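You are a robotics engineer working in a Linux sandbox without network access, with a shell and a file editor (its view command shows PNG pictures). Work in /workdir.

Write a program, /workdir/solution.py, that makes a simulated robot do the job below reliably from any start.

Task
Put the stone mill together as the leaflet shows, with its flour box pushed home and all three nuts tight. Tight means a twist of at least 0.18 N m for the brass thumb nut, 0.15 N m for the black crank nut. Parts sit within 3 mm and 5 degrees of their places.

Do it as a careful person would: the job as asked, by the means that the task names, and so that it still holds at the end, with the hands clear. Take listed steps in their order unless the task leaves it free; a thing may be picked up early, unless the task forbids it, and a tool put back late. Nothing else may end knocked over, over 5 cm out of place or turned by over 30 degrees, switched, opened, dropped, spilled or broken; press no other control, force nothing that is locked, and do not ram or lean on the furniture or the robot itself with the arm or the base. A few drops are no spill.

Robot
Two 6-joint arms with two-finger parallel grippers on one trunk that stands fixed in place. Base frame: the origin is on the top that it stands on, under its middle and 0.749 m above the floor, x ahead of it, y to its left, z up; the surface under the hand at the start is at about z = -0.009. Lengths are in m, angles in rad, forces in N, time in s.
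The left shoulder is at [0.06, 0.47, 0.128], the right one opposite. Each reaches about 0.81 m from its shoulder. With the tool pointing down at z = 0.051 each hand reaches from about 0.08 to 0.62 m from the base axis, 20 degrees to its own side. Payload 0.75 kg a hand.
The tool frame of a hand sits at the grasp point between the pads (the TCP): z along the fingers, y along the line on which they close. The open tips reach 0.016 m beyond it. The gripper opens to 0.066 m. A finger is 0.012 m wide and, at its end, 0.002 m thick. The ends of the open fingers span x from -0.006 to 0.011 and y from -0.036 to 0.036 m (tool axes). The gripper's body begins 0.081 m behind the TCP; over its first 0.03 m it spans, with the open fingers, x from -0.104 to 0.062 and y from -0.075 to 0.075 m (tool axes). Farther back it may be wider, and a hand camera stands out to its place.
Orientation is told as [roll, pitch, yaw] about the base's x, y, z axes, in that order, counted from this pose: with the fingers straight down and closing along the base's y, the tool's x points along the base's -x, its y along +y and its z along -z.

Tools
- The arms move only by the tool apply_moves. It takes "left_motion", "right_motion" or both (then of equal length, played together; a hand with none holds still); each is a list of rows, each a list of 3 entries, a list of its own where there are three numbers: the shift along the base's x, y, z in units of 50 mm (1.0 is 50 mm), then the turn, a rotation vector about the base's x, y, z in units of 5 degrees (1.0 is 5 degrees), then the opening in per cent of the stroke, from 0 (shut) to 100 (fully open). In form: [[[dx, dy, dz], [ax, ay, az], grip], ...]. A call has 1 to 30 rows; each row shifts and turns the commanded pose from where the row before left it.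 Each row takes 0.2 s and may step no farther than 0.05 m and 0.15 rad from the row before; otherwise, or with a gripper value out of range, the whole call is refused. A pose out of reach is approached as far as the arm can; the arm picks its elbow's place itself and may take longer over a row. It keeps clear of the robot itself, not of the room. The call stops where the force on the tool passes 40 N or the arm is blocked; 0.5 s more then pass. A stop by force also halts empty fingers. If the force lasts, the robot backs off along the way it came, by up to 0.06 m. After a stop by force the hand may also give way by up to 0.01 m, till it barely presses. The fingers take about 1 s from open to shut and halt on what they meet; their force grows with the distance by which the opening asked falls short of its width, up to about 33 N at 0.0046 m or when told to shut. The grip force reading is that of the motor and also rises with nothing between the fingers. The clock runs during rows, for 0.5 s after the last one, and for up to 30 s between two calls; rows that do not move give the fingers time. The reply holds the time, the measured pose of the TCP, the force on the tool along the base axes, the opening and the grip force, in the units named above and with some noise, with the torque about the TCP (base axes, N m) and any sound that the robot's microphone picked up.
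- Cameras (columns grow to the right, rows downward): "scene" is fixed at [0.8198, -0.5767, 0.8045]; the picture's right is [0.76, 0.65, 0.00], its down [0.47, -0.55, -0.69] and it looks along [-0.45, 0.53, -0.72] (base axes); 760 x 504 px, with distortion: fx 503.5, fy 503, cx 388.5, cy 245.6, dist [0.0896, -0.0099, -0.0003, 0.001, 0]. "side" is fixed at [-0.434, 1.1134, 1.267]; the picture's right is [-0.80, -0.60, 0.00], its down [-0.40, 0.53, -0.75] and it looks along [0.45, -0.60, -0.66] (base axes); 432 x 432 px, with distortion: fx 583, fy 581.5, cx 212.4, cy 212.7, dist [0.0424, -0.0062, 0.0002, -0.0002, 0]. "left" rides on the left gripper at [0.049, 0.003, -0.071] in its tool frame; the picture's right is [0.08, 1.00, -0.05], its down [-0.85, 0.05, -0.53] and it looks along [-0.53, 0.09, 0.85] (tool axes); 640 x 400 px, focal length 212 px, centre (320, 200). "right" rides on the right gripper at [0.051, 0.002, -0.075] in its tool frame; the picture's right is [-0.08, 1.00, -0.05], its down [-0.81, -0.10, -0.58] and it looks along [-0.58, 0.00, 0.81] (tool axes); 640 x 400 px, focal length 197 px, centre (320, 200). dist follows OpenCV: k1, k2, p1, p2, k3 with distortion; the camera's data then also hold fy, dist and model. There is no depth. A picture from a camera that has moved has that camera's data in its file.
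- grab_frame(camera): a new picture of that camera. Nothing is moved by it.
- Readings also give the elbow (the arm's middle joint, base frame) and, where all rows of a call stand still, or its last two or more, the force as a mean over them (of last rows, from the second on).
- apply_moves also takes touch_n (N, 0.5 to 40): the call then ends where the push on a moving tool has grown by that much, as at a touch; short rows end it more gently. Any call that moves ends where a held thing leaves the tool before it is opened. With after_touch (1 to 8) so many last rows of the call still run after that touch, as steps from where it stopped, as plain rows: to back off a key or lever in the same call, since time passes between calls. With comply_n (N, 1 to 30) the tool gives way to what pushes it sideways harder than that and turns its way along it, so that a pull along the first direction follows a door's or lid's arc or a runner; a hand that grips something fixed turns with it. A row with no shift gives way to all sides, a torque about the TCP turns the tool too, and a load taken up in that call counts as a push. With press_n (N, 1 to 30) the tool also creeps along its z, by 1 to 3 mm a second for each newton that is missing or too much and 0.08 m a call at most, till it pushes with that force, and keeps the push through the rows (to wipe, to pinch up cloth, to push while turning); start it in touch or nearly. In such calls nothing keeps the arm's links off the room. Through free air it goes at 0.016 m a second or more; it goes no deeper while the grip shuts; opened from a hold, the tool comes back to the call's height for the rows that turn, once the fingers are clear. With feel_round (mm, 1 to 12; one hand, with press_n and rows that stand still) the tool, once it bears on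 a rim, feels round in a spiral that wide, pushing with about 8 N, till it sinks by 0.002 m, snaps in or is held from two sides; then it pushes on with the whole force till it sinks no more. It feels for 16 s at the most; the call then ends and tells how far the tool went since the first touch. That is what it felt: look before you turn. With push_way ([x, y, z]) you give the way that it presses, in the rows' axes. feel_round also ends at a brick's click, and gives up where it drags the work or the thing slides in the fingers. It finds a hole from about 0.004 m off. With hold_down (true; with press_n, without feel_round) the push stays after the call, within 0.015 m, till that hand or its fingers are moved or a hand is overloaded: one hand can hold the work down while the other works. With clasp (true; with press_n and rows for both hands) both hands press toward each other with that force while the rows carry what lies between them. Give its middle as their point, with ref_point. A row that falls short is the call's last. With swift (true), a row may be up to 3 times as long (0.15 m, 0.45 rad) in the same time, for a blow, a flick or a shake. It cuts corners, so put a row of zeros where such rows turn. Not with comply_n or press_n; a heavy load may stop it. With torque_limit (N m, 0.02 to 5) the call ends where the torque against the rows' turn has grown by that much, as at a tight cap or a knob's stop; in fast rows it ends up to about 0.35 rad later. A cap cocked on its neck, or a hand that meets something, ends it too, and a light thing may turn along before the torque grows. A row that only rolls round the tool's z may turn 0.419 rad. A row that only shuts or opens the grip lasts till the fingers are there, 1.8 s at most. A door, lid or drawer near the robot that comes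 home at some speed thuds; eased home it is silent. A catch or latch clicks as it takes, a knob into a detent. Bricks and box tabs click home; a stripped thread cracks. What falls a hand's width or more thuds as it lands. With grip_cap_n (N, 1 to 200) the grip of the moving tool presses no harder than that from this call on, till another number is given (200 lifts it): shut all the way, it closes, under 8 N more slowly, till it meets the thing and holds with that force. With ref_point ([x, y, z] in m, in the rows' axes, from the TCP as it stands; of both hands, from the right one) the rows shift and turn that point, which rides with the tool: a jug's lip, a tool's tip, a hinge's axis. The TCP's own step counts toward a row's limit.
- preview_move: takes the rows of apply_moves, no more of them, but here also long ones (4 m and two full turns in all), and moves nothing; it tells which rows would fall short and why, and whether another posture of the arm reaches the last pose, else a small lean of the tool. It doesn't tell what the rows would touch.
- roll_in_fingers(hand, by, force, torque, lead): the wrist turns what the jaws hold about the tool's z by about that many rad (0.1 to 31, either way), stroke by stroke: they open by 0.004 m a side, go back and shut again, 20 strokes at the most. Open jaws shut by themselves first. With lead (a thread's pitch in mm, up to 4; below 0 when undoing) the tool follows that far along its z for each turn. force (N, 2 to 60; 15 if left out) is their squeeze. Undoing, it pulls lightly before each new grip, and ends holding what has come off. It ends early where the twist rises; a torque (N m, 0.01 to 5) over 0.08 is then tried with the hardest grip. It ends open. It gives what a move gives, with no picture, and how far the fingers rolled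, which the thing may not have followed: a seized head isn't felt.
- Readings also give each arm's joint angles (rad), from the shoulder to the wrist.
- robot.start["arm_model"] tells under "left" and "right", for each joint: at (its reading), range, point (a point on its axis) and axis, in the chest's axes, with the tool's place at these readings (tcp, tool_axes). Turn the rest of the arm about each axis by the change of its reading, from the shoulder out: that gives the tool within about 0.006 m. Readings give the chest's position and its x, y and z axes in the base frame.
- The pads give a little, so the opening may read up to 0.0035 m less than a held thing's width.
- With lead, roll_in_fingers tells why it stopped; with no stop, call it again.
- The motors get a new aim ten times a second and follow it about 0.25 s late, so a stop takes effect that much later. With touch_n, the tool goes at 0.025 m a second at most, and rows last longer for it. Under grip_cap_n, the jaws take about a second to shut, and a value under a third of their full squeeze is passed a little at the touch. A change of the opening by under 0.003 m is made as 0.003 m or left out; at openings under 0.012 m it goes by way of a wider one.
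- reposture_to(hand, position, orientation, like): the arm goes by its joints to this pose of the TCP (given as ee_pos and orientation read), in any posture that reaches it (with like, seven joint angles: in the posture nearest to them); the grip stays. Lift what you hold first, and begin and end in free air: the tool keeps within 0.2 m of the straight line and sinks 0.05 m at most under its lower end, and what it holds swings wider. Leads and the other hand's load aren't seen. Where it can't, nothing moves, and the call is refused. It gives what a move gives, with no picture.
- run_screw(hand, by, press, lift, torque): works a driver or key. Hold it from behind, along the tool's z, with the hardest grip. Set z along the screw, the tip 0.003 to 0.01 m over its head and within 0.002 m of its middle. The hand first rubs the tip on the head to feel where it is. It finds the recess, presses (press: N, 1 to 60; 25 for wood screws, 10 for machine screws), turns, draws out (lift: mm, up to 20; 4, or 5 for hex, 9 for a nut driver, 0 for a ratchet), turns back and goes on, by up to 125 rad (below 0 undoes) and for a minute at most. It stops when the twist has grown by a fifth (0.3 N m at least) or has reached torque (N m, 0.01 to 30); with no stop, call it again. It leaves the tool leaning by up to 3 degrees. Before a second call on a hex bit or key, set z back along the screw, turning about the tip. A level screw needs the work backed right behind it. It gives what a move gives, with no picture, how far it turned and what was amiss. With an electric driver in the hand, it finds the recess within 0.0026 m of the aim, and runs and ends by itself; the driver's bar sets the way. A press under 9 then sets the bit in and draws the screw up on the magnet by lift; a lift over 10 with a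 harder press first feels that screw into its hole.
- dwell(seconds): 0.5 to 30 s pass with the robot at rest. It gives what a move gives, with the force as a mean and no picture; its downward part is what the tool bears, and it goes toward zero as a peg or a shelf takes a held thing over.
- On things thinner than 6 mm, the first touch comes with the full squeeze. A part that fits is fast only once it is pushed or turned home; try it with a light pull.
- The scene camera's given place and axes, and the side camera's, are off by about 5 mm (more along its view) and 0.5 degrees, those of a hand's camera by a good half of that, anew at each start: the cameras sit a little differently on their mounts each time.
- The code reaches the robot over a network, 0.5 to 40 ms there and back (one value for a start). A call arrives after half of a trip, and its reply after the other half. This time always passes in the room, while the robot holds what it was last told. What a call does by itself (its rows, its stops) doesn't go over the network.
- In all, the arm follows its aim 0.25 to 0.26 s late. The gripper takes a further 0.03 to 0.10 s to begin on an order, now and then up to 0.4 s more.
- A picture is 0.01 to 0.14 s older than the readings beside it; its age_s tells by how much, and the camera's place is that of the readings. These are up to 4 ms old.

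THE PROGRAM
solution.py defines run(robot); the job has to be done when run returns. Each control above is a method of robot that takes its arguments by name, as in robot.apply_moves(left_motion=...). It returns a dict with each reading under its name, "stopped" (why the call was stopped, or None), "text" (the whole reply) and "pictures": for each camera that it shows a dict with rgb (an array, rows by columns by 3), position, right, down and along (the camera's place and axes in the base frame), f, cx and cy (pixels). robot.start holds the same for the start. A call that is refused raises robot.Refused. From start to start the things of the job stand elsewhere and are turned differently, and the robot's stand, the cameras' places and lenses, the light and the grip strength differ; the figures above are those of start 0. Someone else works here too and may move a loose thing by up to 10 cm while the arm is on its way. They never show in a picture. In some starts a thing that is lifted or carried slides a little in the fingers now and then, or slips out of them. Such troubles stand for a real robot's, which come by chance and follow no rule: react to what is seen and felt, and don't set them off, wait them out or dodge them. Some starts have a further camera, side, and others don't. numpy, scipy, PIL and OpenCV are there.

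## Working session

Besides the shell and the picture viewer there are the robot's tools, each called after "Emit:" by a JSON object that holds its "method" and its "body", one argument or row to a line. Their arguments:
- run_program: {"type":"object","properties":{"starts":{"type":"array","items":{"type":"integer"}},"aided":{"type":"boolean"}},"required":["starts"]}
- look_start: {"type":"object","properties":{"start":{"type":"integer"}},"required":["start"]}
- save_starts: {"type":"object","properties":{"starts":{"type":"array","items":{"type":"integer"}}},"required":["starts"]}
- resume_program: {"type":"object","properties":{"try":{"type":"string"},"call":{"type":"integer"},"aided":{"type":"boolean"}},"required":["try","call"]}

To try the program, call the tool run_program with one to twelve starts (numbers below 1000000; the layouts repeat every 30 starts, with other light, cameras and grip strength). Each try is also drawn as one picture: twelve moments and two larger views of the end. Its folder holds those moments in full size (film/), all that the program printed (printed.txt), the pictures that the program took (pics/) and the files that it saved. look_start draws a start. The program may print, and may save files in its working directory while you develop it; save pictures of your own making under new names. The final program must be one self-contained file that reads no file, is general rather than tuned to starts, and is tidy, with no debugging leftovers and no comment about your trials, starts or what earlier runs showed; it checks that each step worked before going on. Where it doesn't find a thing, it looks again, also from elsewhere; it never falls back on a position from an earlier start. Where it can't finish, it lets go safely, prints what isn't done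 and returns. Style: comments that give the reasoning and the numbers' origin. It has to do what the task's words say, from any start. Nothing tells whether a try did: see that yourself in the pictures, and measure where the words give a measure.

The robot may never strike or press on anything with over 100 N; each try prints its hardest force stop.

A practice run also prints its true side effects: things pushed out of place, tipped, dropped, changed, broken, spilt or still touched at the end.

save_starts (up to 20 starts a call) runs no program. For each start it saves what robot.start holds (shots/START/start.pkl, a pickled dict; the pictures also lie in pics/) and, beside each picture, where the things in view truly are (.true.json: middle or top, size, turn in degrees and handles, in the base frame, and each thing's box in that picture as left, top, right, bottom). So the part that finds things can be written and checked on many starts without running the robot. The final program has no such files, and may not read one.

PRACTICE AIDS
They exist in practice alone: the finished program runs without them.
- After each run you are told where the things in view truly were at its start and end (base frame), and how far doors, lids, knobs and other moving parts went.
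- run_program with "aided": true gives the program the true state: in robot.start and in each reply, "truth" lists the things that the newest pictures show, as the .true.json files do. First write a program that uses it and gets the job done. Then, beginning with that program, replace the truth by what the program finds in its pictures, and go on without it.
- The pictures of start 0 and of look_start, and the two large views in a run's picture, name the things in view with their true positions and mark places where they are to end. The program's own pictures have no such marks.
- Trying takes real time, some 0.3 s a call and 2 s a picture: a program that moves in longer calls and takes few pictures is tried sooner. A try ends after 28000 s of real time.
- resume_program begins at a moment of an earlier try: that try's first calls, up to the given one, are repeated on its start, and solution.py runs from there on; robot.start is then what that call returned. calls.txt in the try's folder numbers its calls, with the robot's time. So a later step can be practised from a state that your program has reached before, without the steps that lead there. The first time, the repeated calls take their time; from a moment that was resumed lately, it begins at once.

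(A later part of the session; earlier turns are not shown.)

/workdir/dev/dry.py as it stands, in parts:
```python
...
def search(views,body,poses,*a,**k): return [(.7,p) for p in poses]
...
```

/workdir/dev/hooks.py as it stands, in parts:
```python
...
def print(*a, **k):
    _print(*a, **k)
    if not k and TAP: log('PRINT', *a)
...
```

```bash
cd /workdir && grep -v "settle\|anchor\|    to \|  spot\|  hold" runs/031_start259/out.log | cut -c1-200 | head -150
```

```text
[0 0s] ===== box
[20 22s] LEAFLET [(array([704.83, 327.03]), -101)] [([0.694, 0.335], -97.0)]
[108 308s] MILL [385.98  27.61  -0.4 ] yaw -3.5 scale 0.9819 20 [0.984] [-7]
[108 308s] LEAFLET [(array([685.9 , 336.33]), -96)] [([0.694, 0.335], -97.0)]
[145 386s] IDENT 31 14/14 block:1 box:7 bush:2 bed:2 runner:4 casing:5 hopper:4 pillar:2 pillar:4 bridge:1 thumb nut:4 thumb nut:4 crank:0 crank nut:3
[145 386s] STATE bearings cpu 167 ['324180']
[145 386s] REACH casing left cost 3.2 tilt 0 w 7 [223.  116.   -0.4] -> [260.  420.   -0.4]
[164 449s] REACH box left cost 2.4 tilt -10 w 12 [439.15 325.75  -0.4 ] -> [300.23  32.91   6.97]
[189 487s]  SLIDE True [-133.9   -0.7    9.1   -0.2   -0.     0.1]
[195 498s]  SLIDE True [-91.4   0.1   9.1  -0.    0.   -0.2]
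[197 501s] REACH box left cost 2.4 tilt 18 w 17 [296.45  33.23   8.55] -> [337.47  30.61   6.97]
[203 509s] PRINT At the box: the box lies otherwise than planned.
[203 509s] REACH box left cost 3.9 tilt 0 w 4 [385.08  28.42   7.87] -> [104.85 218.77  -0.4 ]
[217 529s] PRINT At the box: the box isn't where it was.
[241 567s] TRACKED box [355.35  30.34   0.  ] box [322.98  29.98  19.24] [([0.326, 0.032, 0.027], -94.0, 4, [0.003, 0.051])]
[241 567s] REACH box left cost 2.5 tilt 18 w 17 [292.77  32.1   -0.4 ] -> [337.47  30.61   6.97]
[246 582s] PRINT At the box: the box lies otherwise than planned.
[246 582s] REACH box left cost 3.9 tilt 0 w 4 [383.12  25.35  -0.25] -> [104.85 218.77  -0.4 ]
[262 603s] PRINT At the box: the box isn't where it was.
[286 640s] TRACKED box [353.68  29.63   0.  ] box [323.99  29.98  19.24] [([0.326, 0.032, 0.027], -94.0, 4, [0.003, 0.051])]
[286 640s] REACH box left cost 2.5 tilt 18 w 17 [293.77  32.1   -0.4 ] -> [337.47  30.61   6.97]
[313 689s]    STOP apply_moves stopped in row 8 (left hand): the force on the tool passed its limit at 40 N (the readings are from after the stop); the commanded pose is now the measured one
[316 693s]    STOP apply_moves stopped in row 5 (left hand): the force on the tool passed its limit at 40 N (the readings are from after the stop); the commanded pose is now the measured one
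[321 700s]    STOP apply_moves stopped in row 3 (left hand): the force on the tool passed its limit at 40 N (the readings are from after the stop); the commanded pose is now the measured one
[324 703s]    STOP apply_moves stopped in row 3 (left hand): the force on the tool passed its limit at 40 N (the readings are from after the stop); the commanded pose is now the measured one
[327 706s]    STOP apply_moves stopped in row 3 (left hand): the force on the tool passed its limit at 40 N (the readings are from after the stop); the commanded pose is now the measured one
[330 710s]  SLIDE False [-43.3  -0.    9.3   0.    0.1   0.6]
[341 726s]  SEEN box 2 0.59 [-50.9  -0.9   9.3  -0.3  -2.9  -0.1] [([-20.4, 0.2, 9.6], -90, 0)]
[341 726s] REACH box left cost 2.8 tilt -20 w 17 [336.07  29.8    8.7 ] -> [337.47  30.61   6.97]
[367 761s]    STOP apply_moves stopped in row 4 (left hand): the force on the tool passed its limit at 40 N (the readings are from after the stop); the commanded pose is now the measured one
[370 765s]    STOP apply_moves stopped in row 5 (left hand): the force on the tool passed its limit at 40 N (the readings are from after the stop); the commanded pose is now the measured one
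[373 768s]  SLIDE False [-40.6  -1.1   8.4  -0.2  -0.2   0. ]
[385 786s]  SEEN box 2 0.65 [-48.7  -1.3   8.3   0.5  -3.2   0.2] [([-18.4, 0.3, 9.6], -90, 0)]
[385 786s] STATE before bush cpu 239 ['1110572']
[385 786s] ===== bush
[385 786s] REACH bush left cost 5.2 tilt 30 w 20 [ 302.  -143.    -0.4] -> [120.  210.   -0.4]
[409 821s] REACH bush left cost 4.0 tilt 0 w 20 [120.  210.   -0.4] -> [385.98  27.61  52.13]
[435 862s]  EASE bush True 4 [  0.    0.2  53.7   0.1  -0.7 -74.7] [([1.0, 0.5, 54.4], -120, 1)]
[438 865s]  SEEN bush 1 0.59 [  0.3  -0.1  54.3  -0.1  -0.4 -74.8] [([2.0, 0.5, 54.4], -120, 0)]
[438 865s] STATE before bed cpu 253 ['1110572']
[438 865s] ===== bed
[438 865s] REACH bed right cost 5.8 tilt 30 w 57 [543.  -28.   -0.4] -> [120.  105.   -0.4]
[445 882s] PRINT At the bed: the bed lies otherwise than planned.
[445 882s] REACH bed right cost 5.2 tilt 40 w 57 [544.24 -27.48  -0.35] -> [385.98  27.61  63.91]
[509 1012s]  EASE bed False 43 [ 0.4 -1.3 75.6 -1.  -0.7 -0.3] [([2.1, -0.5, 74.8], -99, 2)]
[510 1015s] PRINT At the bed: the bed doesn't go on.
[519 1040s] REACH bed right cost 5.3 tilt 0 w 57 [ 225.  -245.    -0.4] -> [120.  -35.   -0.4]
[537 1067s] REACH bed left cost 4.2 tilt -10 w 57 [120.  -35.   -0.4] -> [385.98  27.61  63.91]
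[566 1120s]  EASE bed True 8 [  0.2  -0.5  67.7   0.7   0.7 179.8] [([2.1, -0.5, 67.6], 90, 1)]
[569 1124s]  SEEN bed 1 0.65 [   0.3   -0.6   65.6   -0.5    0.3 -179.9] [([2.1, -0.5, 66.6], 90, 0)]
[569 1124s] STATE before spindle cpu 308 ['1110572']
[569 1124s] ===== spindle
[569 1124s] REACH spindle right cost 2.8 tilt 30 w 10 [ 386.   -189.      3.53] -> [385.98  27.61  55.08]
[597 1171s]  EASE spindle True 5 [-0.  -3.3 56.5 -0.2  1.  90.2] [([1.1, -0.6, 57.4], -54, 1)]
[600 1174s]  SEEN spindle 1 0.66 [ 0.   0.3 55.6 -0.  -0.  90.6] [([1.0, 0.5, 57.4], -54, 0)]
[600 1174s] STATE before runner cpu 313 ['1110572']
[600 1174s] ===== runner
[613 1201s]  SPINDLE [  0.    0.4  56.9  -0.1   0.2 125. ] 0.60/112 0.56/79 0.68/122 0.68/38 0.69/125 0.69/126 [([1.0, 0.5, 57.4], -54, 0)]
[613 1201s] REACH runner left cost 5.2 tilt 40 w 57 [276.  256.   -0.4] -> [385.98  27.61  79.62]
[617 1212s] PRINT At the runner: the runner lies otherwise than planned.
[625 1230s]  SPINDLE [ -0.1   0.5  56.8  -0.    0.  127. ] 0.70/127 0.70/124 0.70/129 0.67/120 0.61/152 0.61/162 [([1.0, 0.5, 57.4], -54, 0)]
[625 1230s] REACH runner left cost 5.7 tilt 40 w 57 [276.31 256.69   0.22] -> [385.98  27.61  79.62]
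[640 1254s] PRINT At the runner: the left arm doesn't reach there.
[656 1291s]  SPINDLE [ -0.1   0.6  56.6  -0.    0.  126.5] 0.68/126 0.69/125 0.68/128 0.66/121 0.59/153 0.58/162 [([1.0, 0.5, 57.4], -54, 0)]
[656 1291s] REACH runner left cost 5.4 tilt 40 w 57 [120.  175.   -0.4] -> [385.98  27.61  79.62]
[689 1355s]  EASE runner None 13 [ -1.8   1.4 199.9  -0.1   0.3  36.3] [([-3.4, 5.3, 212.2], -144, 1)]
[689 1355s] PRINT At the runner: the left arm doesn't reach there.
[705 1393s]  SPINDLE [ -0.2   0.4  56.7  -0.1  -0.2 126.5] 0.72/126 0.71/123 0.72/128 0.69/121 0.61/149 0.61/162 [([1.0, 0.5, 57.4], -54, 0)]
[705 1393s] REACH runner left cost 5.4 tilt 40 w 57 [120.  175.   -0.4] -> [385.98  27.61  79.62]
[770 1502s]  EASE runner False 45 [  8.2   4.5 147.6  -0.6   1.7  38.5] [([9.9, 5.1, 146.0], -142, 3)]
[780 1522s]  SEEN runner 2 0.55 [-0.1  0.2 81.6 -0.2 -0.6 34.7] [([1.0, 0.5, 82.9], -161, 0)]
[780 1522s] STATE before casing cpu 376 ['1110572']
[780 1522s] ===== casing
[780 1522s] REACH casing left cost 4.4 tilt 20 w 24 [260.  420.   -0.4] -> [385.98  27.61  63.91]
[814 1586s]  EASE casing True 12 [-0.2  0.6 66.2  0.   0.   0.4] [([1.0, 0.5, 66.6], -90, 0)]
[817 1591s]  SEEN casing 1 0.69 [-0.   0.7 65.9  0.2 -0.4  0.3] [([1.0, 0.5, 66.6], -90, 0)]
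[817 1591s] STATE before hopper cpu 389 ['1110572']
[817 1591s] ===== hopper
[817 1591s] REACH hopper right cost 3.7 tilt 31 w 5 [  84.  -267.    -0.4] -> [385.98  27.61  99.75]
[853 1656s]  EASE hopper True 4 [  0.6   0.9 103.5  -0.1   0.1  44.7] [([3.0, 1.6, 103.3], -88, 0)]
[856 1659s]  SEEN hopper 1 0.84 [  0.4   0.9 103.3   0.2   0.5  45. ] [([3.0, 1.6, 103.3], -88, 0)]
[856 1659s] STATE before pillar cpu 400 ['1110572']
[856 1659s] ===== pillar
[856 1659s] REACH pillar left cost 4.3 tilt 30 w 20 [420.  153.   -0.4] -> [382.58 -27.27 107.12]
[918 1755s]  EASE pillar False 39 [ -0.3 -56.7 186.1  -0.7  -0.1   0.5] [([2.3, -53.5, 182.7], -75, 6)]
[919 1756s] PRINT At the pillar: the pillar doesn't go on.
[926 1769s] REACH pillar left cost 4.3 tilt -30 w 20 [260.  315.   -0.4] -> [382.58 -27.27 107.12]
[954 1811s]  EASE pillar True 8 [ -0.1 -57.8 109.6  -0.3   0.   -0.2] [([1.4, -55.6, 110.4], -72, 0)]
[957 1814s]  SEEN pillar 1 0.00 [  0.  -56.  109.8   0.    0.2  -0. ] [([1.4, -55.6, 110.4], -72, 0)]
[967 1829s]  SEEN pillar 2 0.77 [  0.6 -56.4 110.1  -0.6  -1.3  -0.2] [([1.4, -55.6, 110.4], -72, 0)]
[967 1829s] STATE before pillar cpu 418 ['1110572']
[967 1829s] ===== pillar
[967 1829s] REACH pillar left cost 4.2 tilt 40 w 20 [576.   24.   -0.4] -> [389.37  82.49 107.12]
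[1036 1942s]  EASE pillar False 43 [  9.5  63.1 129.3   0.1   0.3 -29.3] [([13.0, 70.6, 133.8], -105, 21), ([1.4, -55.6, 110.4], -72, 0)]
[1047 1961s]  SEEN pillar 2 0.34 [ -0.7  53.  161.6   1.1   2.  -30.2] [([1.4, -55.6, 110.4], -72, 0)]
[1047 1961s] REACH pillar left cost 2.7 tilt 20 w 20 [388.46  79.55 158.27] -> [389.37  82.49 107.12]
[1060 1979s] PRINT At the pillar: the pillar isn't where it was.
[1070 1994s]  SEEN pillar 2 0.37 [ -0.5  56.6 163.3   0.1   0.3 -30.6] [([1.4, -55.6, 110.4], -72, 0)]
[1070 1994s] REACH pillar left cost 2.7 tilt 20 w 20 [388.88  83.09 159.95] -> [389.37  82.49 107.12]
[1085 2014s] PRINT At the pillar: the pillar isn't where it was.
[1095 2029s]  SEEN pillar 2 0.15 [ -0.3  56.7 111.2   3.7  -0.8 -29.9] [([1.4, -55.6, 110.4], -72, 0)]
[1118 2072s] WAYUP True pillar [386.   162.     9.13] [0.17 0.98 0.  ] [([0.392, 0.162, 0.01], 177.0, 90, [-0.002, 0.022]), ([0.384, -0.027, 0.13], -76.0, 0, [0.108, 0.151])]
[1118 2072s] TRACKED pillar [388.93  83.     0.  ] pillar [386.   162.     9.13] [([0.392, 0.162, 0.01], 177.0, 90, [-0.002, 0.022]), ([0.384, -0.027, 0.13], -76.0, 0, [0.108, 0.151])]
[1118 2072s] REACH pillar left cost 4.7 tilt 50 w 20 [382.25 140.73   9.13] -> [389.37  82.49 107.12]
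[1146 2120s]  EASE pillar True 9 [  0.5  55.6 110.6   0.5   0.  -90. ] [([2.7, 55.7, 110.4], -15, 0), ([1.4, -55.6, 110.4], -72, 0)]
[1149 2123s]  SEEN pillar 1 0.69 [  0.2  55.8 110.6   0.2   0.2 -89.9] [([2.6, 56.7, 110.4], -15, 0), ([1.4, -55.6, 110.4], -72, 0)]
[1149 2123s] STATE before bridge cpu 456 ['1110572']
[1149 2123s] ===== bridge
[1160 2143s]  SPINDLE [ -0.2   0.3  57.2  -0.6   0.2 114.8] 0.66/114 0.68/110 0.62/138 0.67/105 0.62/159 0.63/172 [([1.0, 0.5, 57.4], -72, 1)]
[1160 2143s] REACH bridge right cost 4.0 tilt 40 w 27 [ 310.  -259.    -0.4] -> [385.98  27.61 150.32]
[1193 2199s]  EASE bridge True 9 [  0.6   0.  154.3  -0.4   0.    0.1] [([2.0, 0.5, 154.2], 90, 1)]
[1196 2202s]  SEEN bridge 1 0.82 [  0.5  -0.4 153.3   0.5  -0.8  -0.2] [([2.0, 0.5, 154.2], 90, 0)]
[1196 2202s] STATE before thumb nut cpu 466 ['1110572']
[1196 2202s] ===== thumb nut
[1196 2202s] REACH thumb nut right cost 2.7 tilt 20 w 26 [ 170.  -330.    -0.4] -> [382.58 -27.27 160.14]
[1221 2244s]  EASE thumb nut True 2 [ -1.2 -50.6 169.7  -0.   -0.2 165.1] [([0.1, -50.6, 171.5], -34, 3)]
[1222 2245s]    SOUND heard: thud, thud
[1231 2260s]  SEEN thumb nut 2 0.17 [ -0.8 -56.4 170.1  -1.4   1.6 164.9] [([106.9, -11.4, 0.4], 169, 180)]
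[1231 2260s] PRINT At the thumb nut: the thumb nut isn't where it was.
[1237 2269s]  SEEN thumb nut 2 0.14 [ -0.3 -56.  170.1  -2.    2.5 165. ] [([106.9, -11.4, 0.4], 169, 180)]
[1267 2328s] WAYUP True thumb nut [487.    10.     7.02] [ 0.  0. -1.] [([0.539, 0.197, 0.007], 85.0, 0, [0.0, 0.015]), ([0.49, 0.01, 0.007], 165.0, 180, [0.0, 0.015])]
[1267 2328s] TRACKED thumb nut [381.52 -27.74   0.  ] thumb nut [487.    10.     7.02] [([0.539, 0.197, 0.007], 85.0, 0, [0.0, 0.015]), ([0.49, 0.01, 0.007], 165.0, 180, [0.0, 0.015])]
[1267 2328s] REACH thumb nut left cost 3.5 tilt 30 w 26 [535.  198.   -0.4] -> [382.58 -27.27 160.14]
[1291 2382s]  EASE thumb nut True 3 [   0.4  -55.5  169.1   -0.6    0.7 -104.6] [([1.4, -55.6, 169.5], -13, 0), ([106.9, -11.4, 0.4], 169, 180)]
[1294 2386s]  SEEN thumb nut 1 0.87 [   0.2  -55.9  169.2   -1.9    0.4 -105.1] [([1.4, -55.6, 170.5], -12, 0), ([106.9, -11.4, 0.4], 169, 180)]
[1298 2394s] SCREW thumb nut right arc 135.0 tilt 30 [ -0.  -56.  169.2   0.    0.    0. ]
[1394 2576s]    STOP apply_moves stopped in row 10 (right hand): the torque grew by the amount asked; the commanded pose is now the measured one
[1406 2587s]  PULL [0.18 0.18 0.21 0.4 ] [([1.4, -55.6, 164.4], 130, 0), ([106.9, -11.4, 0.4], 169, 180)] []
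[1408 2589s]  SCREWED 4.729166666666667
[1416 2600s]  SEEN thumb nut 2 0.84 [ -0.  -56.1 163.7  -0.1   0.2  -0.7] [([1.4, -55.6, 164.4], 129, 0), ([106.9, -11.4, 0.4], 169, 180)]
[1416 2600s] STATE before thumb nut cpu 502 ['1110572']
[1416 2600s] ===== thumb nut
[1416 2600s] REACH thumb nut left cost 8.3 tilt -140 w 26 [487.    10.    14.43] -> [116.29 133.58  12.37]
[1448 2658s] REACH thumb nut left cost 3.8 tilt 50 w 26 [116.29 133.58  12.37] -> [389.37  82.49 160.14]
[1475 2705s]  EASE thumb nut True 3 [  0.3  51.5 170.3  12.4  -0.1   0.1] [([1.4, -55.6, 164.4], 129, 0), ([2.0, 50.5, 167.4], 33, 12)]
[1479 2710s]    SOUND heard: thud, thud, thud
[1485 2720s]  SEEN thumb nut 2 0.16 [  1.8  55.9 170.2   0.4   3.   -0.1] [([1.4, -55.6, 164.4], 129, 0)]
[1485 2720s] PRINT At the thumb nut: the thumb nut isn't where it was.
[1491 2729s]  SEEN thumb nut 2 0.15 [  1.   55.1 169.    0.6   1.4   0.1] [([1.4, -55.6, 164.4], 129, 0)]
[1613 2944s] WAYUP False thumb nut [-257.    748.     12.38] [-0.75  0.36  0.55] [([0.384, -0.027, 0.168], 125.0, 0, [0.161, 0.176]), ([-0.666, 1.524, -0.727], -50.0, 90, [-0.74, -0.714])]
[1625 2975s] WAYUP False thumb nut [-258.    748.     12.51] [-0.85  0.06  0.53] [([0.384, -0.027, 0.168], 125.0, 0, [0.161, 0.176]), ([-0.666, 1.524, -0.727], -50.0, 90, [-0.74, -0.714])]
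[1640 3020s] WAYUP False thumb nut [ -99.  -615.    11.6] [ 0.07 -0.42 -0.91] [([0.384, -0.027, 0.168], 125.0, 0, [0.161, 0.176]), ([-0.666, 1.524, -0.727], -50.0, 90, [-0.74, -0.714])]
[1651 3053s] WAYUP True thumb nut [  57.   -629.     14.09] [ 0.01 -0.8  -0.6 ] [([0.384, -0.027, 0.168], 125.0, 0, [0.161, 0.176]), ([-0.666, 1.524, -0.727], -50.0, 90, [-0.74, -0.714])]
[1651 3053s] TRACKED thumb nut [391.55  82.22   0.  ] thumb nut [  57.   -629.     14.09] [([0.384, -0.027, 0.168], 125.0, 0, [0.161, 0.176]), ([-0.666, 1.524, -0.727], -50.0, 90, [-0.74, -0.714])]
[1651 3053s] REACH thumb nut right cost 5.0 tilt -100 w 26 [  56.93 -623.06   18.53] -> [ 230.68 -354.77   12.37]
[1656 3092s] PRINT At the thumb nut: the thumb nut isn't where it was.
[1682 3132s] WAYUP False thumb nut [ -99.   -623.     11.57] [ 0.05 -0.41 -0.91] [([0.384, -0.027, 0.168], 125.0, 0, [0.161, 0.176]), ([-0.666, 1.524, -0.727], -50.0, 90, [-0.74, -0.714])]
[1693 3163s] WAYUP True thumb nut [  79.   -628.     14.09] [-0.01 -0.83 -0.55] [([0.384, -0.027, 0.168], 125.0, 0, [0.161, 0.176]), ([-0.666, 1.524, -0.727], -50.0, 90, [-0.74, -0.714])]
[1693 3163s] TRACKED thumb nut [  57. -629.    0.] thumb nut [  79.   -628.     14.09] [([0.384, -0.027, 0.168], 125.0, 0, [0.161, 0.176]), ([-0.666, 1.524, -0.727], -50.0, 90, [-0.74, -0.714])]
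[1693 3163s] REACH thumb nut right cost 5.3 tilt -100 w 26 [  79.06 -621.81   18.17] -> [ 161.97 -317.54   12.37]
```

```bash
cd /workdir && sed -n '/^\[967 /,/^\[1047 /p' runs/031_start259/out.log | cut -c1-150 | sed -n '3,80p'; sed -n '/^\[1196 /,/^\[1222 /p' runs/031_start259/out.log | cut -c1-150 | tail -22;  sed -n '/^\[1448 /,/^\[1479 /p' runs/031_start259/out.log | cut -c1-150
```

```text
[967 1829s]  SEEN pillar 2 0.77 [  0.6 -56.4 110.1  -0.6  -1.3  -0.2] [([1.4, -55.6, 110.4], -72, 0)]
[967 1829s] STATE before pillar cpu 418 ['1110572']
[967 1829s] ===== pillar
[967 1829s] REACH pillar left cost 4.2 tilt 40 w 20 [576.   24.   -0.4] -> [389.37  82.49 107.12]
[973 1846s]   spot pillar sup 0.73 n 78 [ 0.2  0.7  1.1 -0.  -0.  -0.1] z 1.1 
[975 1848s]   settle 2 [ 0.9 -0.2 -2.1  0.1  0.3  0.3]
[976 1848s]   spot pillar sup 0.76 n 103 [-0.1  0.2  0.7 -0.  -0.  -0.2] z 1.8 
[979 1850s]   settle 3 [ 0.4  0.3  1.8 -0.2  0.3  0.3]
[980 1852s]   settle 1 [-1.1 -0.4 -1.5  0.1  0.4  0.1]
[984 1855s]   settle 4 [ 0.4  0.7  0.1 -0.1 -0.  -0.1]
[987 1857s]   hold sup 0.76 n 108 [-0.8  0.1  1.2  0.2 -0.4  0.2] w 18.2
[990 1863s]   anchor [-0.9 -0.4 -0.2  0.1 -0.1  0.2]
[990 1863s]   hold sup 0.71 n 84 [-1.1  0.1  8.  -0.1  5.4 -0. ] w 18.2
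[992 1865s]   anchor [-0.3  0.2  0.3  0.   0.   0.1]
[992 1865s]   hold sup 0.73 n 85 [-0.4  0.3 -0.1 -0.3 -0.3 -0.2] w 18.2
[993 1867s]   settle 1 [-0.   0.4 -1.6  0.1  0.1 -0. ]
[994 1870s]     to [ -0.  169.9] err [ 0.1 -1.3  1.  -0.4 -0.1 -0.1] F [ 2. -2.  8.] 
[995 1872s]     to [ -0.  166.9] err [ 0.6 -2.2  3.5 -0.8  0.1  0.2] F [-1.  2.  8.] 
[996 1873s]     to [ -0.3 174.5] err [ 0.1 -0.3  0.1 -0.1  0.  -0.3] F [-3.  0. -9.] 
[997 1873s]   anchor [ 0.2  0.1  0.1 -0.   0.1 -0. ]
[997 1873s]   hold sup 0.75 n 83 [ 0.   0.2 -0.1 -0.3 -0.1 -0.2] w 18.2
[998 1877s]     to [ -0.3 170.5] err [ 1.4  0.1  1.   0.1 -0.3  0.1] F [ 15. -12.   4.] 
[999 1880s]     to [ -0.3 167.3] err [ 0.9 -1.1  3.8 -0.5 -0.4  0.2] F [ 9. -8.  1.] 
[1000 1881s]     to [  0.1 175.1] err [-0.5  1.3 -0.9  0.3  0.1 -0.1] F [-14.  12.  -7.] 
[1001 1881s]   anchor [-0.4 -0.  -0.   0.  -0.1  0.1]
[1001 1881s]   hold sup 0.75 n 85 [ 0.  -0.1  0.1  0.1  0.1 -0. ] w 18.2
[1002 1885s]     to [  0.1 169.5] err [ 0.2 -1.4  1.4 -0.6 -0.   0.1] F [ 4. -4. 10.] 
[1003 1888s]     to [  0.1 166.3] err [ 1.5 -2.7  4.1 -0.9 -0.2  0.3] F [ 3. -4. 12.] 
[1004 1889s]     to [  0.4 174.5] err [-0.2  0.8 -2.5  0.1  0.2 -0.1] F [ -3.   2. -10.] 
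[1005 1889s]   anchor [ 0.4 -0.4  0.1  0.  -0.  -0.1]
[1005 1889s]   hold sup 0.71 n 81 [ 0.   0.1 -0.1 -0.2 -0.  -0.1] w 18.2
[1006 1892s]     to [  0.4 167.2] err [ 0.2  0.   4.  -0.4 -0.4  0.3] F [ 15. -11.   7.] 
[1007 1893s]     to [ -0.8 175.3] err [ 0.3  0.2 -1.8  0.2 -0.1 -0.1] F [-13.  11.  -8.] 
[1008 1893s]   anchor [-0.4  0.2 -0.1  0.  -0.1  0. ]
[1008 1893s]   hold sup 0.75 n 85 [-0.1 -0.   0.1  0.1 -0.1  0. ] w 18.2
[1009 1897s]     to [ -0.8 168. ] err [-0.3 -1.9  2.6 -0.4  0.  -0.1] F [-1.  0.  6.] 
[1010 1900s]     to [ -0.8 165.5] err [ 0.4 -3.3  4.7 -1.  -0.1  0.1] F [10. -8. 16.] 
[1011 1901s]     to [  0.8 174.2] err [ 0.6 -0.8 -1.2 -0.   0.1 -0.2] F [-15.  10.  -7.] 
[1012 1901s]   anchor [ 0.1 -0.3 -0.1 -0.  -0.  -0.1]
[1012 1901s]   hold sup 0.73 n 81 [ 0.   0.2  0.  -0.3 -0.  -0.2] w 18.2
[1013 1904s]     to [  0.8 167.4] err [ 0.5 -0.6  3.2 -0.3 -0.6 -0.2] F [ 10. -10.   3.] 
[1014 1907s]     to [  0.8 165.2] err [ 0.7 -1.7  5.  -1.  -0.1  0.5] F [ 4. -2. 13.] 
[1015 1908s]     to [ -0.3 174.3] err [ 0.3 -0.1 -1.2 -0.1 -0.1 -0.3] F [-4.  3. -9.] 
[1016 1908s]   anchor [0.3 0.1 0.1 0.1 0.1 0. ]
[1016 1908s]   hold sup 0.67 n 84 [-0.   0.1  0.2  0.   0.1 -0. ] w 18.2
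[1017 1912s]     to [ -0.3 167.2] err [ 0.5 -0.2  3.  -0.6 -0.3  0. ] F [ 7. -7.  6.] 
[1018 1914s]     to [ -0.3 164.4] err [ 1.  -1.4  5.8 -0.9 -0.4  0.2] F [ 2. -2. 12.] 
[1019 1916s]     to [ -0.4 174.3] err [ 1.2  1.  -2.6  0.  -0.3 -0.2] F [-14.  11.  -8.] 
[1020 1916s]   anchor [-0.3 -0.  -0.  -0.1  0.1 -0. ]
[1020 1916s]   hold sup 0.70 n 87 [-0.2 -0.1  0.2  0.  -0.1  0. ] w 18.2
[1021 1919s]     to [ -0.4 165.2] err [ 1.9 -3.7  4.1 -1.2 -0.2  0.2] F [ 9. -7. 15.] 
[1022 1922s]     to [ -0.4 163.3] err [ 1.1 -3.8  5.3 -1.1 -0.2  0.2] F [ 2. -4. 11.] 
[1023 1923s]     to [  1.1 172.8] err [ 0.9  1.5 -0.2 -0.1  0.1 -0.1] F [-13.   9.  -8.] 
[1024 1923s]   anchor [ 0.2  0.  -0.2 -0.  -0.   0. ]
[1024 1923s]   hold sup 0.65 n 87 [ 0.2  0.2  0.6 -0.2  0.4 -0.2] w 18.2
[1025 1926s]     to [  1.1 165.5] err [ 0.4  0.5 -1.7  0.2 -0.1 -0.1] F [ 4. -3.  6.] 
[1026 1928s]     to [  1.1 151.8] err [ 3.2  1.9  0.3  0.  -0.3  0.1] F [ 4. -2.  8.] 
[1027 1930s]     to [ -0.  140.2] err [ 8.3  4.   1.3  0.  -1.   0.9] F [5. 2. 9.] 
[1028 1932s]     to [ -0.  129.5] err [10.9  4.2  3.7 -0.3 -1.1  1.3] F [ 8.  1. 10.] 
[1029 1933s]     to [ -0.  121.3] err [11.5  3.6  9.6 -1.  -1.2  1.4] F [13. -1. 17.] 
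[1030 1935s]     to [ -0.  119.1] err [11.2  4.  11.3 -1.1 -1.1  1.4] F [ 5.  7. 14.] 
[1031 1936s]     to [ -1.2 134.6] err [ 9.4  5.9  0.1  0.2 -0.8  0.9] F [ 2.  5. -8.] 
[1032 1936s]   anchor [-0.1  0.1 -0.  -0.  -0.1 -0.1]
[1032 1936s]   hold sup 0.58 n 78 [-0.1  0.   0.8 -0.1  0.5 -0. ] w 18.2
[1033 1939s]     to [ -1.2 122. ] err [11.3  6.4  6.2 -0.6 -1.1  1.2] F [10.  5. 17.] 
[1034 1941s]     to [ -0.  116.2] err [10.4  6.6 11.8 -0.9 -1.4  1.3] F [ 8.  7. 22.] 
[1035 1942s]     to [  0.6 132.3] err [ 9.5  7.6 -2.4  0.6 -0.5  0.8] F [-11.  13.  -7.] 
[1036 1942s]   anchor [ 0.3  0.1  0.1 -0.   0.1 -0.1]
[1036 1942s]   hold sup 0.62 n 77 [-0.2  0.5  0.6 -0.5  0.3 -0.4] w 18.2
[1036 1942s]  EASE pillar False 43 [  9.5  63.1 129.3   0.1   0.3 -29.3] [([13.0, 70.6, 133.8], -105, 21), ([1.4, -55.6, 110.4], -72, 0)]
[1047 1961s]   anchor [-0.1  0.7 -0.1 -0.1 -0.1 -0.2]
[1196 2202s]   anchor [-0.1  0.3 -0.5 -0.  -0.2  0.1]
[1196 2202s]  SEEN bridge 1 0.82 [  0.5  -0.4 153.3   0.5  -0.8  -0.2] [([2.0, 0.5, 154.2], 90, 0)]
[1196 2202s] STATE before thumb nut cpu 466 ['1110572']
[1196 2202s] ===== thumb nut
[1196 2202s] REACH thumb nut right cost 2.7 tilt 20 w 26 [ 170.  -330.    -0.4] -> [382.58 -27.27 160.14]
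[1202 2217s]   spot thumb nut sup 0.85 n 93 [ 2.1  2.8 -1.1  0.   0.  -0.8] z -1.1 
[1203 2218s]   settle 1 [-0.2 -0.9  0.6  0.6 -0.1  0.3]
[1204 2218s]   spot thumb nut sup 0.86 n 109 [-0.   0.3 -0.4  0.   0.  -0.4] z -1.4 
[1205 2219s]   settle 1 [ 0.1 -0.7 -1.1 -0.1 -0.1  0. ]
[1207 2221s]   settle 2 [ 0.8  1.3  0.7 -0.  -0.1  0.3]
[1208 2222s]   settle 1 [-0.5 -0.4  0.3  0.2 -0.1  0. ]
[1211 2225s]   hold sup 0.86 n 117 [ 0.1  0.1 -0.1 -0.1 -1.4 -0.1] w 25.0
[1215 2234s]   anchor [-0.2 -0.1  0.2 -0.1 -0.2  0.1]
[1215 2234s]   hold sup 0.84 n 118 [-0.2  0.  -0.  -0.1 -0.5 -0. ] w 25.0
[1217 2236s]   anchor [ 0.   0.3 -0.1 -0.1 -0.1  0.2]
[1217 2236s]   hold sup 0.80 n 114 [-0.2  0.1 -0.1 -0.4 -0.9 -0.2] w 25.0
[1219 2238s]   settle 2 [-0.1 -0.6  0.1  0.  -0.1 -0.1]
[1220 2244s]     to [ -0.  171.6] err [-1.3 -1.3 -2.1 -0.2  0.4 -0. ] F [3. 4. 6.] 
[1221 2244s]   anchor [ 0.1 -0.1 -0.1  0.  -0.   0. ]
[1221 2244s]   hold sup 0.81 n 105 [ 6.4 -0.2  2.3 -0.1  0.3 -0.1] w 25.2
[1221 2244s]  EASE thumb nut True 2 [ -1.2 -50.6 169.7  -0.   -0.2 165.1] [([0.1, -50.6, 171.5], -34, 3)]
[1222 2245s]    SOUND heard: thud, thud
[1448 2658s] REACH thumb nut left cost 3.8 tilt 50 w 26 [116.29 133.58  12.37] -> [389.37  82.49 160.14]
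[1454 2672s]   spot thumb nut sup 0.81 n 118 [-0.2 -1.3  0.2 -0.   0.  -0.9] z 13.0 
[1455 2674s]   settle 1 [-0.2 -0.3  1.6 -0.1 -0.4  0.1]
[1456 2674s]   spot thumb nut sup 0.78 n 125 [-0.2  0.1  0.2 -0.   0.   0.2] z 13.2 
[1457 2675s]   settle 1 [ 0.2 -0.2 -0.3  0.3 -0.2  0.2]
[1458 2676s]   settle 1 [ 0.1  0.9 -1.9  0.2 -0.3  0.2]
[1462 2679s]   settle 4 [ 0.2 -0.2  0.1 -0.1  0.  -0.1]
[1465 2681s]   hold sup 0.72 n 111 [-0.3  0.3 -0.   0.1 -0.4  0. ] w 25.0
[1469 2691s]   anchor [ 0.1 -0.9  0.2  0.3  0.5 -0.1]
[1469 2691s]   hold sup 0.82 n 113 [ 0.4  0.  -0.4 -0.   0.9 -0. ] w 24.7
[1471 2692s]   anchor [ 0.3  0.1  0.3 -0.1  0.1  0. ]
[1471 2692s]   hold sup 0.83 n 114 [ 0.1  0.  -0.2 -0.   0.1  0. ] w 24.7
[1472 2694s]   settle 1 [-0.7  0.3 -0.1 -0.2 -0.1 -0.4]
[1473 2700s]     to [ -0.  171.4] err [ 0.7  0.  -1.2 -0.1  0.2  0. ] F [ 7. -4.  7.] 
[1474 2705s]     to [ -0. 168.] err [ 0.6 -0.7  1.6 -0.2  0.   0.1] F [ 3. -3.  4.] 
[1475 2705s]   anchor [-0.4 -0.  -0.4  0.  -0.2 -0.1]
[1475 2705s]   hold sup 0.87 n 113 [  3.1  -0.    2.2  -0.1 -12.6  -0.1] w 25.2
[1475 2705s]  EASE thumb nut True 3 [  0.3  51.5 170.3  12.4  -0.1   0.1] [([1.4, -55.6, 164.4], 129, 0), ([2.0, 50.5, 167.4], 33, 12)]
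[1479 2710s]    SOUND heard: thud, thud, thud
```

```bash
cd /workdir && sed -n '150,220p' dev/hooks.py | cut -c1-330; cat dev/x_job.py; cat dev/mv.py
```

```text
@after(Hands, 'tell_way_up', lambda s, *a: QUIET.append(1))
def _(s, r, _, p, V): QUIET.pop(); log('WAYUP', r, p.name, p.middle * 1000, p.pose[:3, 2], true_now(p.name)); [note(v, [p], 'way') for v in V]
@after(Hands, 'track_down')
def _(s, r, _, name, last): log('TRACKED', name, last * 1000, s.loose[-1].name, s.loose[-1].middle * 1000, true_now(name))
@after(Surveyor, 'fit_leaflet')
def _(s, r, _, *a): log('LEAFLET', [(b.pose[:2, 3] * 1000, round(heading(b.pose) / DEG)) for b in r], [(t['centre'][:2], t['yaw']) for t in TAP.truth.values() if t['name'] == 'leaflet'])
@after(Surveyor, 'identify')
def _(s, r, _, names, views, *a):
    log('IDENT', len(views), '%d/%d' % (len(r), len(names)), *['%s:%.0f%s' % (p.name, 1000 * min([norm(p.middle[:2] - t['centre'][:2]) for t in TAP.truth.values() if TN.get(t['name']) == p.name] or [-.001]), '^%d' % (lean(p.pose) / DEG) * bool(lean(p.pose) > .1)) for p in r])
@after(Arm, 'settle', lambda *a, **k: TAP.n)
def _(s, r, n, goal, *a, **k): log('  settle', TAP.n - n, mm(step_between(goal, s.pose)))
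TRACE = []
def traced(s, r, _, goal, *a, **k):
    if TRACE and s.held:
        log('    to', in_mill(TRACE[0], goal @ s.held.pose)[[0, 2]], 'err', mm(step_between(goal @ s.held.pose, s.pose @ s.held.pose)), 'F', np.array(s.reply[s.side + '_wrist_force']).round(), 'push %.0f' % PUSH[0] if 'torques' in k else '')
PUSH = [0]
after(Arm, 'push', lambda s, g, p, f: PUSH.__setitem__(0, norm(f)))(lambda *a: 0)
after(Arm, 'move')(traced); after(Arm, 'wriggle')(traced)
@after(Fitter, 'ease_down', lambda s, *a: (TRACE.append(s), TAP.n)[1])
def _(s, r, n, a, seat, goal): TRACE.clear(); log(' EASE', seat.name, r, TAP.n - n, a.held and in_mill(s, a.pose @ a.held.pose), true_in_mill(s, seat.name))
@after(Drawer, 'slide', lambda s, *a: TRACE.append(s))
def _(s, r, n, a, *_): TRACE.clear(); log(' SLIDE', r, a.held and in_mill(s, a.pose @ a.held.pose))
@after(Fitter, 'measure_spindle')
def _(s, r, _, views): log(' SPINDLE', in_mill(s, s.named('spindle').pose), ' '.join('%.2f/%d' % (f.support, in_mill(s, f.pose)[5]) for f in r or []), true_in_mill(s, 'spindle'))
@after(Fitter, 'measure_among')
def _(s, r, _, part, poses, views):
    log(' SEEN', part.name, len(views), '%.2f' % r, in_mill(s, part.pose), true_in_mill(s, part.name))
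    for v in views: note(v, [part], 'seen', s.others(part))
@after(Hands, 'reach_for', lambda s, part, plan, *o: log('REACH', part.name, plan.arm.side, 'cost %.1f tilt %d w %.0f' % (plan.cost, tilt_of(plan.grasp), plan.width * 1000), part.pose[:3, 3] * 1000, '->', plan.goal[:3, 3] * 1000))
def _(*a): pass
TW = []
@after(Screwer, 'twist')
def _(s, r, *a): TW.append(r)
@after(Screwer, 'pull_tight')
def _(s, r, _, arm, T): s.look(arm); log(' PULL', np.array(TW), true_in_mill(s, s.mill[-1].name), true_in_mill(s, 'crank')); TW.clear()
@after(Screwer, 'screw', lambda s, arm, T, nut, seat: log('SCREW', nut.name, arm.side, 'arc', 7.5 * (len(T) - 1), 'tilt', round(180 - lean(T[0]) / DEG), in_mill(s, nut.pose)))
def _(s, r, *a): log(' SCREWED', r)
@after(Screwer, 'cage')
def _(s, r, _, plan, *a): v = s.look(plan.arm); log('CAGE', plan.arm.side, tilt_of(plan.grasp), true_in_mill(s, 'crank')); note(v, [s.named('crank')], 'cage')
@after(Job, 'get_bearings')
def _(s, *a): save_state(s, 'bearings')
@wrap_method(Job, 'do_step')
def _(old, s, seat):
    if s.mill: save_state(s, 'before ' + seat.name)
    log('=====', seat.name); old(s, seat)
@after(Screwer, 'crank_error')
def _(s, r, *a): log('CRANK', r / DEG, true_in_mill(s, 'crank'))
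LIMIT = 9000
def run(robot): dev_run(robot, lambda tap: Job(tap).work())
from lib import *
r='runs/'+sys.argv[1];V,M=pickle.load(open(r+'/log.pkl','rb'))
for m in M:
    if int(sys.argv[2])<=m['n']<=int(sys.argv[3]):
        e=step_between(chain(m['path'][-1])[2],chain(m['q1'])[2]) if len(m['path']) else np.zeros(6)
        print(m['n'],m['side'][0],len(m['path']),m['q1'],'z %.1f'%(chain(m['q1'])[2][2,3]*1000),'err',(e[:3]*1000).round(1),'lead',(m['l1']*1000).round(),'F',np.round(m['F']),m['held'],m['ok'])
```

```bash
cd /workdir && cat > dev/easestat.py <<'EOF'
import re,sys,glob
import numpy as np
rows=[]
for f in sorted(sum([glob.glob('runs/%s_*/out.log'%b) for b in sys.argv[1:]],[])):
    errs=[]
    for l in open(f):
        m=re.search(r'to \[(.*?)\] err \[(.*?)\]',l)
        if m and 'push' not in l: errs.append([float(x) for x in m.group(2).split()])
        if 'SLIDE' in l: errs=[]
        m=re.search(r'EASE (.*?) (True|False|None) (\d+) (\[.*?\]|None) (.*)',l)
        if m:
            e=np.array(errs or [[0]*6]); errs=[]
            rows.append((m.group(1),f.split('/')[1],l.split()[0],m.group(2),int(m.group(3)),np.hypot(e[:,0],e[:,1]).max(),m.group(4),m.group(5)))
names=[]
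for r in rows:
    if r[0] not in names: names.append(r[0])
for n in names:
    R=[r for r in rows if r[0]==n]
    print(n,len(R),'calls',sorted(r[4] for r in R),'\n   maxlat',' '.join('%.1f'%x for x in sorted(r[5] for r in R)[-12:]))
for r in rows:
    if r[3]!='True' or r[5]>4: print(*r[:5],'%.1f'%r[5],r[6],r[7][:90])
print()
for r in rows:
    if 'nut' in r[0] and r[6]!='None':
        v=[float(x) for x in r[6][1:-1].split()]
        off=np.hypot(v[0],abs(v[1])-56*(r[0]=='thumb nut')); tilt=np.hypot(v[3],v[4])
        if off>1.3 or tilt>3: print(*r[:5],'off %.1f tilt %.1f z %.1f'%(off,tilt,v[2]),r[7][:90])
EOF
python dev/easestat.py 027 029 030 031
```

```text
bush 24 calls [4, 4, 4, 4, 4, 4, 4, 4, 4, 4, 4, 5, 5, 5, 5, 5, 5, 5, 6, 6, 6, 6, 6, 10] 
   maxlat 0.7 0.7 0.8 0.8 0.9 0.9 1.0 1.0 1.1 1.2 1.4 2.1
bed 24 calls [4, 4, 4, 4, 4, 4, 5, 5, 5, 5, 5, 5, 5, 5, 5, 6, 6, 6, 6, 6, 8, 10, 20, 43] 
   maxlat 1.0 1.0 1.1 1.2 1.3 1.3 1.3 1.5 1.7 2.4 2.5 2.7
spindle 20 calls [4, 4, 4, 5, 5, 5, 5, 5, 5, 5, 5, 5, 5, 6, 6, 6, 6, 6, 6, 7] 
   maxlat 1.9 2.1 2.1 2.2 2.2 2.3 2.3 2.8 3.0 3.5 4.1 4.3
runner 20 calls [13, 13, 14, 16, 16, 17, 17, 18, 19, 21, 22, 23, 25, 25, 25, 30, 31, 40, 45, 47] 
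   maxlat 2.1 2.1 2.4 2.5 2.8 2.8 3.0 3.1 3.8 6.3 12.7 13.9
casing 19 calls [12, 12, 13, 14, 14, 15, 15, 15, 15, 16, 16, 16, 16, 17, 17, 18, 19, 19, 29] 
   maxlat 1.1 1.1 1.2 1.3 1.3 1.3 1.4 1.4 1.5 1.6 1.6 2.2
hopper 18 calls [3, 4, 4, 4, 4, 4, 4, 4, 4, 4, 4, 4, 4, 4, 4, 4, 4, 5] 
   maxlat 1.3 1.3 1.4 1.7 1.7 1.7 1.7 1.8 1.8 2.0 2.3 2.5
pillar 37 calls [7, 8, 8, 8, 8, 8, 8, 8, 9, 9, 9, 9, 9, 9, 9, 9, 9, 9, 9, 9, 9, 10, 10, 10, 11, 12, 12, 13, 13, 13, 13, 13, 14, 15, 39, 43, 47] 
   maxlat 1.7 1.8 1.8 1.9 2.0 2.0 2.1 2.2 2.4 2.8 13.0 13.4
bridge 27 calls [2, 2, 2, 2, 2, 2, 3, 9, 9, 10, 10, 11, 11, 13, 13, 13, 13, 13, 13, 14, 15, 15, 21, 34, 37, 38, 40] 
   maxlat 2.1 2.1 2.1 2.4 2.8 2.8 2.9 3.1 3.1 3.2 3.9 4.1
thumb nut 43 calls [2, 2, 2, 2, 2, 3, 3, 3, 3, 3, 3, 3, 3, 3, 3, 3, 3, 3, 3, 3, 3, 3, 3, 3, 3, 3, 3, 3, 3, 3, 3, 3, 4, 4, 4, 4, 4, 4, 5, 5, 5, 19, 22] 
   maxlat 1.7 1.7 1.7 1.8 1.8 2.2 2.4 2.4 2.4 2.4 3.5 3.6
crank 13 calls [5, 5, 5, 6, 6, 6, 7, 7, 7, 8, 8, 9, 10] 
   maxlat 1.1 1.2 1.3 1.3 1.4 1.4 1.5 1.5 1.6 1.8 2.2 2.2
crank nut 13 calls [2, 2, 2, 2, 3, 3, 3, 3, 3, 4, 4, 4, 5] 
   maxlat 0.6 0.7 0.8 0.9 1.1 1.2 1.2 1.3 1.4 1.7 2.5 2.6
bridge 029_start199 [688 False 37 4.1 [  3.2  -5.1 198.1  -0.3  -0.1  -0. ] [([4.6, -5.2, 196.9], 90, 1)]
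spindle 030_start222 [527 True 6 4.3 [ 2.3 -1.7 57.5 -0.3 -0.1 89.6] [([-2.9, -0.9, 56.2], 0, 3)]
pillar 030_start226 [693 False 47 13.4 [  -1.3  -53.6  142.4   -0.6    0.3 -135.3] [([0.0, -56.0, 117.8], -18, 1)]
runner 030_start228 [528 False 40 2.8 [ -0.   -2.  187.8  -0.3   0.5   0.2] [([-4.4, -2.1, 188.5], -179, 0)]
runner 031_start240 [508 None 47 12.7 None [([-11.5, -2.5, 102.3], -23, 9)]
bridge 031_start251 [849 False 40 3.9 [ -6.9  -1.5 225.2   0.5   0.4   0.3] [([4.6, -14.4, 199.1], 90, 1)]
bridge 031_start251 [939 False 34 2.8 [ -4.5  -8.4 207.9   0.2   0.3   0.2] [([-1.7, -7.2, 208.7], 90, 2)]
bridge 031_start251 [1014 False 38 3.1 [ -3.9  -2.9 199.6   0.3  -0.1   0.4] [([-1.3, -0.5, 201.0], 91, 1)]
bed 031_start259 [509 False 43 2.7 [ 0.4 -1.3 75.6 -1.  -0.7 -0.3] [([2.1, -0.5, 74.8], -99, 2)]
runner 031_start259 [689 None 13 6.3 [ -1.8   1.4 199.9  -0.1   0.3  36.3] [([-3.4, 5.3, 212.2], -144, 1)]
runner 031_start259 [770 False 45 13.9 [  8.2   4.5 147.6  -0.6   1.7  38.5] [([9.9, 5.1, 146.0], -142, 3)]
pillar 031_start259 [918 False 39 2.2 [ -0.3 -56.7 186.1  -0.7  -0.1   0.5] [([2.3, -53.5, 182.7], -75, 6)]
pillar 031_start259 [1036 False 43 13.0 [  9.5  63.1 129.3   0.1   0.3 -29.3] [([13.0, 70.6, 133.8], -105, 21), ([1.4, -55.6, 110.4], -72, 0)]
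spindle 031_start262 [447 True 6 4.1 [ 0.9  1.3 56.8  0.4  0.3 89.9] [([3.1, 3.4, 58.0], 90, 2)]

thumb nut 029_start181 [639 True 3 off 1.9 tilt 1.8 z 171.0 [([0.5, -54.1, 170.5], -91, 0), ([106.7, 42.0, 0.2], -32, 0)]
crank nut 029_start181 [1004 True 4 off 1.8 tilt 0.7 z 203.5 [([0.8, 3.1, 204.2], -57, 0)]
thumb nut 029_start182 [716 True 3 off 1.6 tilt 1.8 z 172.3 [([3.0, -54.6, 172.2], 64, 0)]
thumb nut 029_start182 [826 True 3 off 1.6 tilt 2.2 z 171.9 [([2.2, 57.9, 172.2], -137, 0), ([3.0, -54.6, 165.0], 96, 0)]
thumb nut 029_start183 [712 True 3 off 2.1 tilt 1.9 z 172.5 [([-3.7, -55.5, 171.9], -104, 0)]
thumb nut 029_start183 [833 True 3 off 1.9 tilt 2.0 z 172.4 [([-3.7, -55.5, 164.6], -168, 0), ([-3.2, 56.6, 171.9], -59, 0)]
thumb nut 029_start185 [650 True 4 off 3.0 tilt 2.1 z 172.2 [([2.0, -58.4, 171.0], -30, 0)]
thumb nut 029_start188 [779 True 4 off 1.9 tilt 2.6 z 171.3 [([-1.9, 51.5, 171.0], -70, 0), ([-3.4, -61.2, 164.6], 61, 0)]
crank nut 029_start188 [932 True 2 off 1.3 tilt 0.9 z 203.8 [([-1.1, -5.0, 206.0], 131, 0)]
thumb nut 029_start190 [713 True 2 off 1.3 tilt 3.8 z 171.9 [([-0.6, -58.3, 169.2], -29, 7)]
thumb nut 029_start190 [937 True 3 off 2.1 tilt 2.5 z 171.9 [([0.4, -59.4, 163.8], -61, 0), ([0.3, 53.3, 170.3], 48, 0)]
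crank nut 029_start190 [1110 True 3 off 1.6 tilt 1.1 z 205.4 [([2.0, -2.1, 203.7], 122, 1)]
thumb nut 029_start197 [630 True 3 off 1.7 tilt 2.1 z 172.2 [([2.9, -49.7, 170.2], -42, 0)]
thumb nut 029_start199 [724 True 4 off 2.0 tilt 1.3 z 170.5 [([0.7, -55.4, 169.4], -34, 0)]
thumb nut 029_start199 [879 True 3 off 1.9 tilt 0.5 z 173.3 [([3.8, 54.8, 170.4], 41, 3), ([0.7, -55.4, 163.3], 137, 0)]
thumb nut 030_start219 [727 True 3 off 2.8 tilt 2.5 z 171.3 [([-4.1, -56.1, 171.9], 46, 0)]
thumb nut 030_start219 [733 True 3 off 2.2 tilt 3.8 z 171.8 [([-4.1, -56.1, 169.7], 45, 7)]
thumb nut 030_start219 [808 True 3 off 2.3 tilt 0.6 z 170.5 [([-4.1, -56.1, 171.9], -61, 0)]
thumb nut 030_start222 [955 True 5 off 3.2 tilt 2.5 z 171.6 [([-5.9, -53.7, 170.0], 103, 0)]
thumb nut 030_start222 [1060 True 3 off 3.7 tilt 1.7 z 171.2 [([-5.6, 58.2, 170.0], 15, 0), ([-5.9, -53.7, 164.0], -89, 0)]
thumb nut 030_start222 [1067 True 3 off 1.4 tilt 0.8 z 173.3 [([-2.8, 55.1, 171.0], 15, 2), ([-5.9, -53.7, 164.0], -89, 0)]
thumb nut 030_start222 [1074 True 3 off 1.4 tilt 1.9 z 172.8 [([-3.8, 54.1, 171.0], 14, 1), ([-5.9, -53.7, 164.0], -89, 0)]
thumb nut 030_start224 [964 True 3 off 0.5 tilt 3.6 z 173.7 [([-2.5, -53.5, 171.2], -151, 6)]
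thumb nut 030_start224 [1066 True 22 off 1.7 tilt 1.4 z 174.3 [([-2.4, -32.5, 161.6], 168, 90), ([-3.4, -55.4, 173.1], 46, 0)]
thumb nut 030_start226 [860 True 3 off 1.9 tilt 1.6 z 173.1 [([3.1, -54.9, 172.4], 101, 0)]
thumb nut 030_start226 [870 True 5 off 3.6 tilt 1.4 z 171.9 [([0.0, -56.0, 170.3], 91, 0)]
thumb nut 031_start251 [1283 True 3 off 1.3 tilt 1.1 z 168.6 [([4.1, -55.8, 174.0], -21, 0)]
thumb nut 031_start259 [1221 True 2 off 5.5 tilt 0.2 z 169.7 [([0.1, -50.6, 171.5], -34, 3)]
thumb nut 031_start259 [1475 True 3 off 4.5 tilt 12.4 z 170.3 [([1.4, -55.6, 164.4], 129, 0), ([2.0, 50.5, 167.4], 33, 12)]
thumb nut 031_start262 [841 True 3 off 1.3 tilt 0.9 z 169.0 [([1.9, -54.6, 165.2], 64, 0), ([1.5, 57.4, 172.0], -103, 0)]
```

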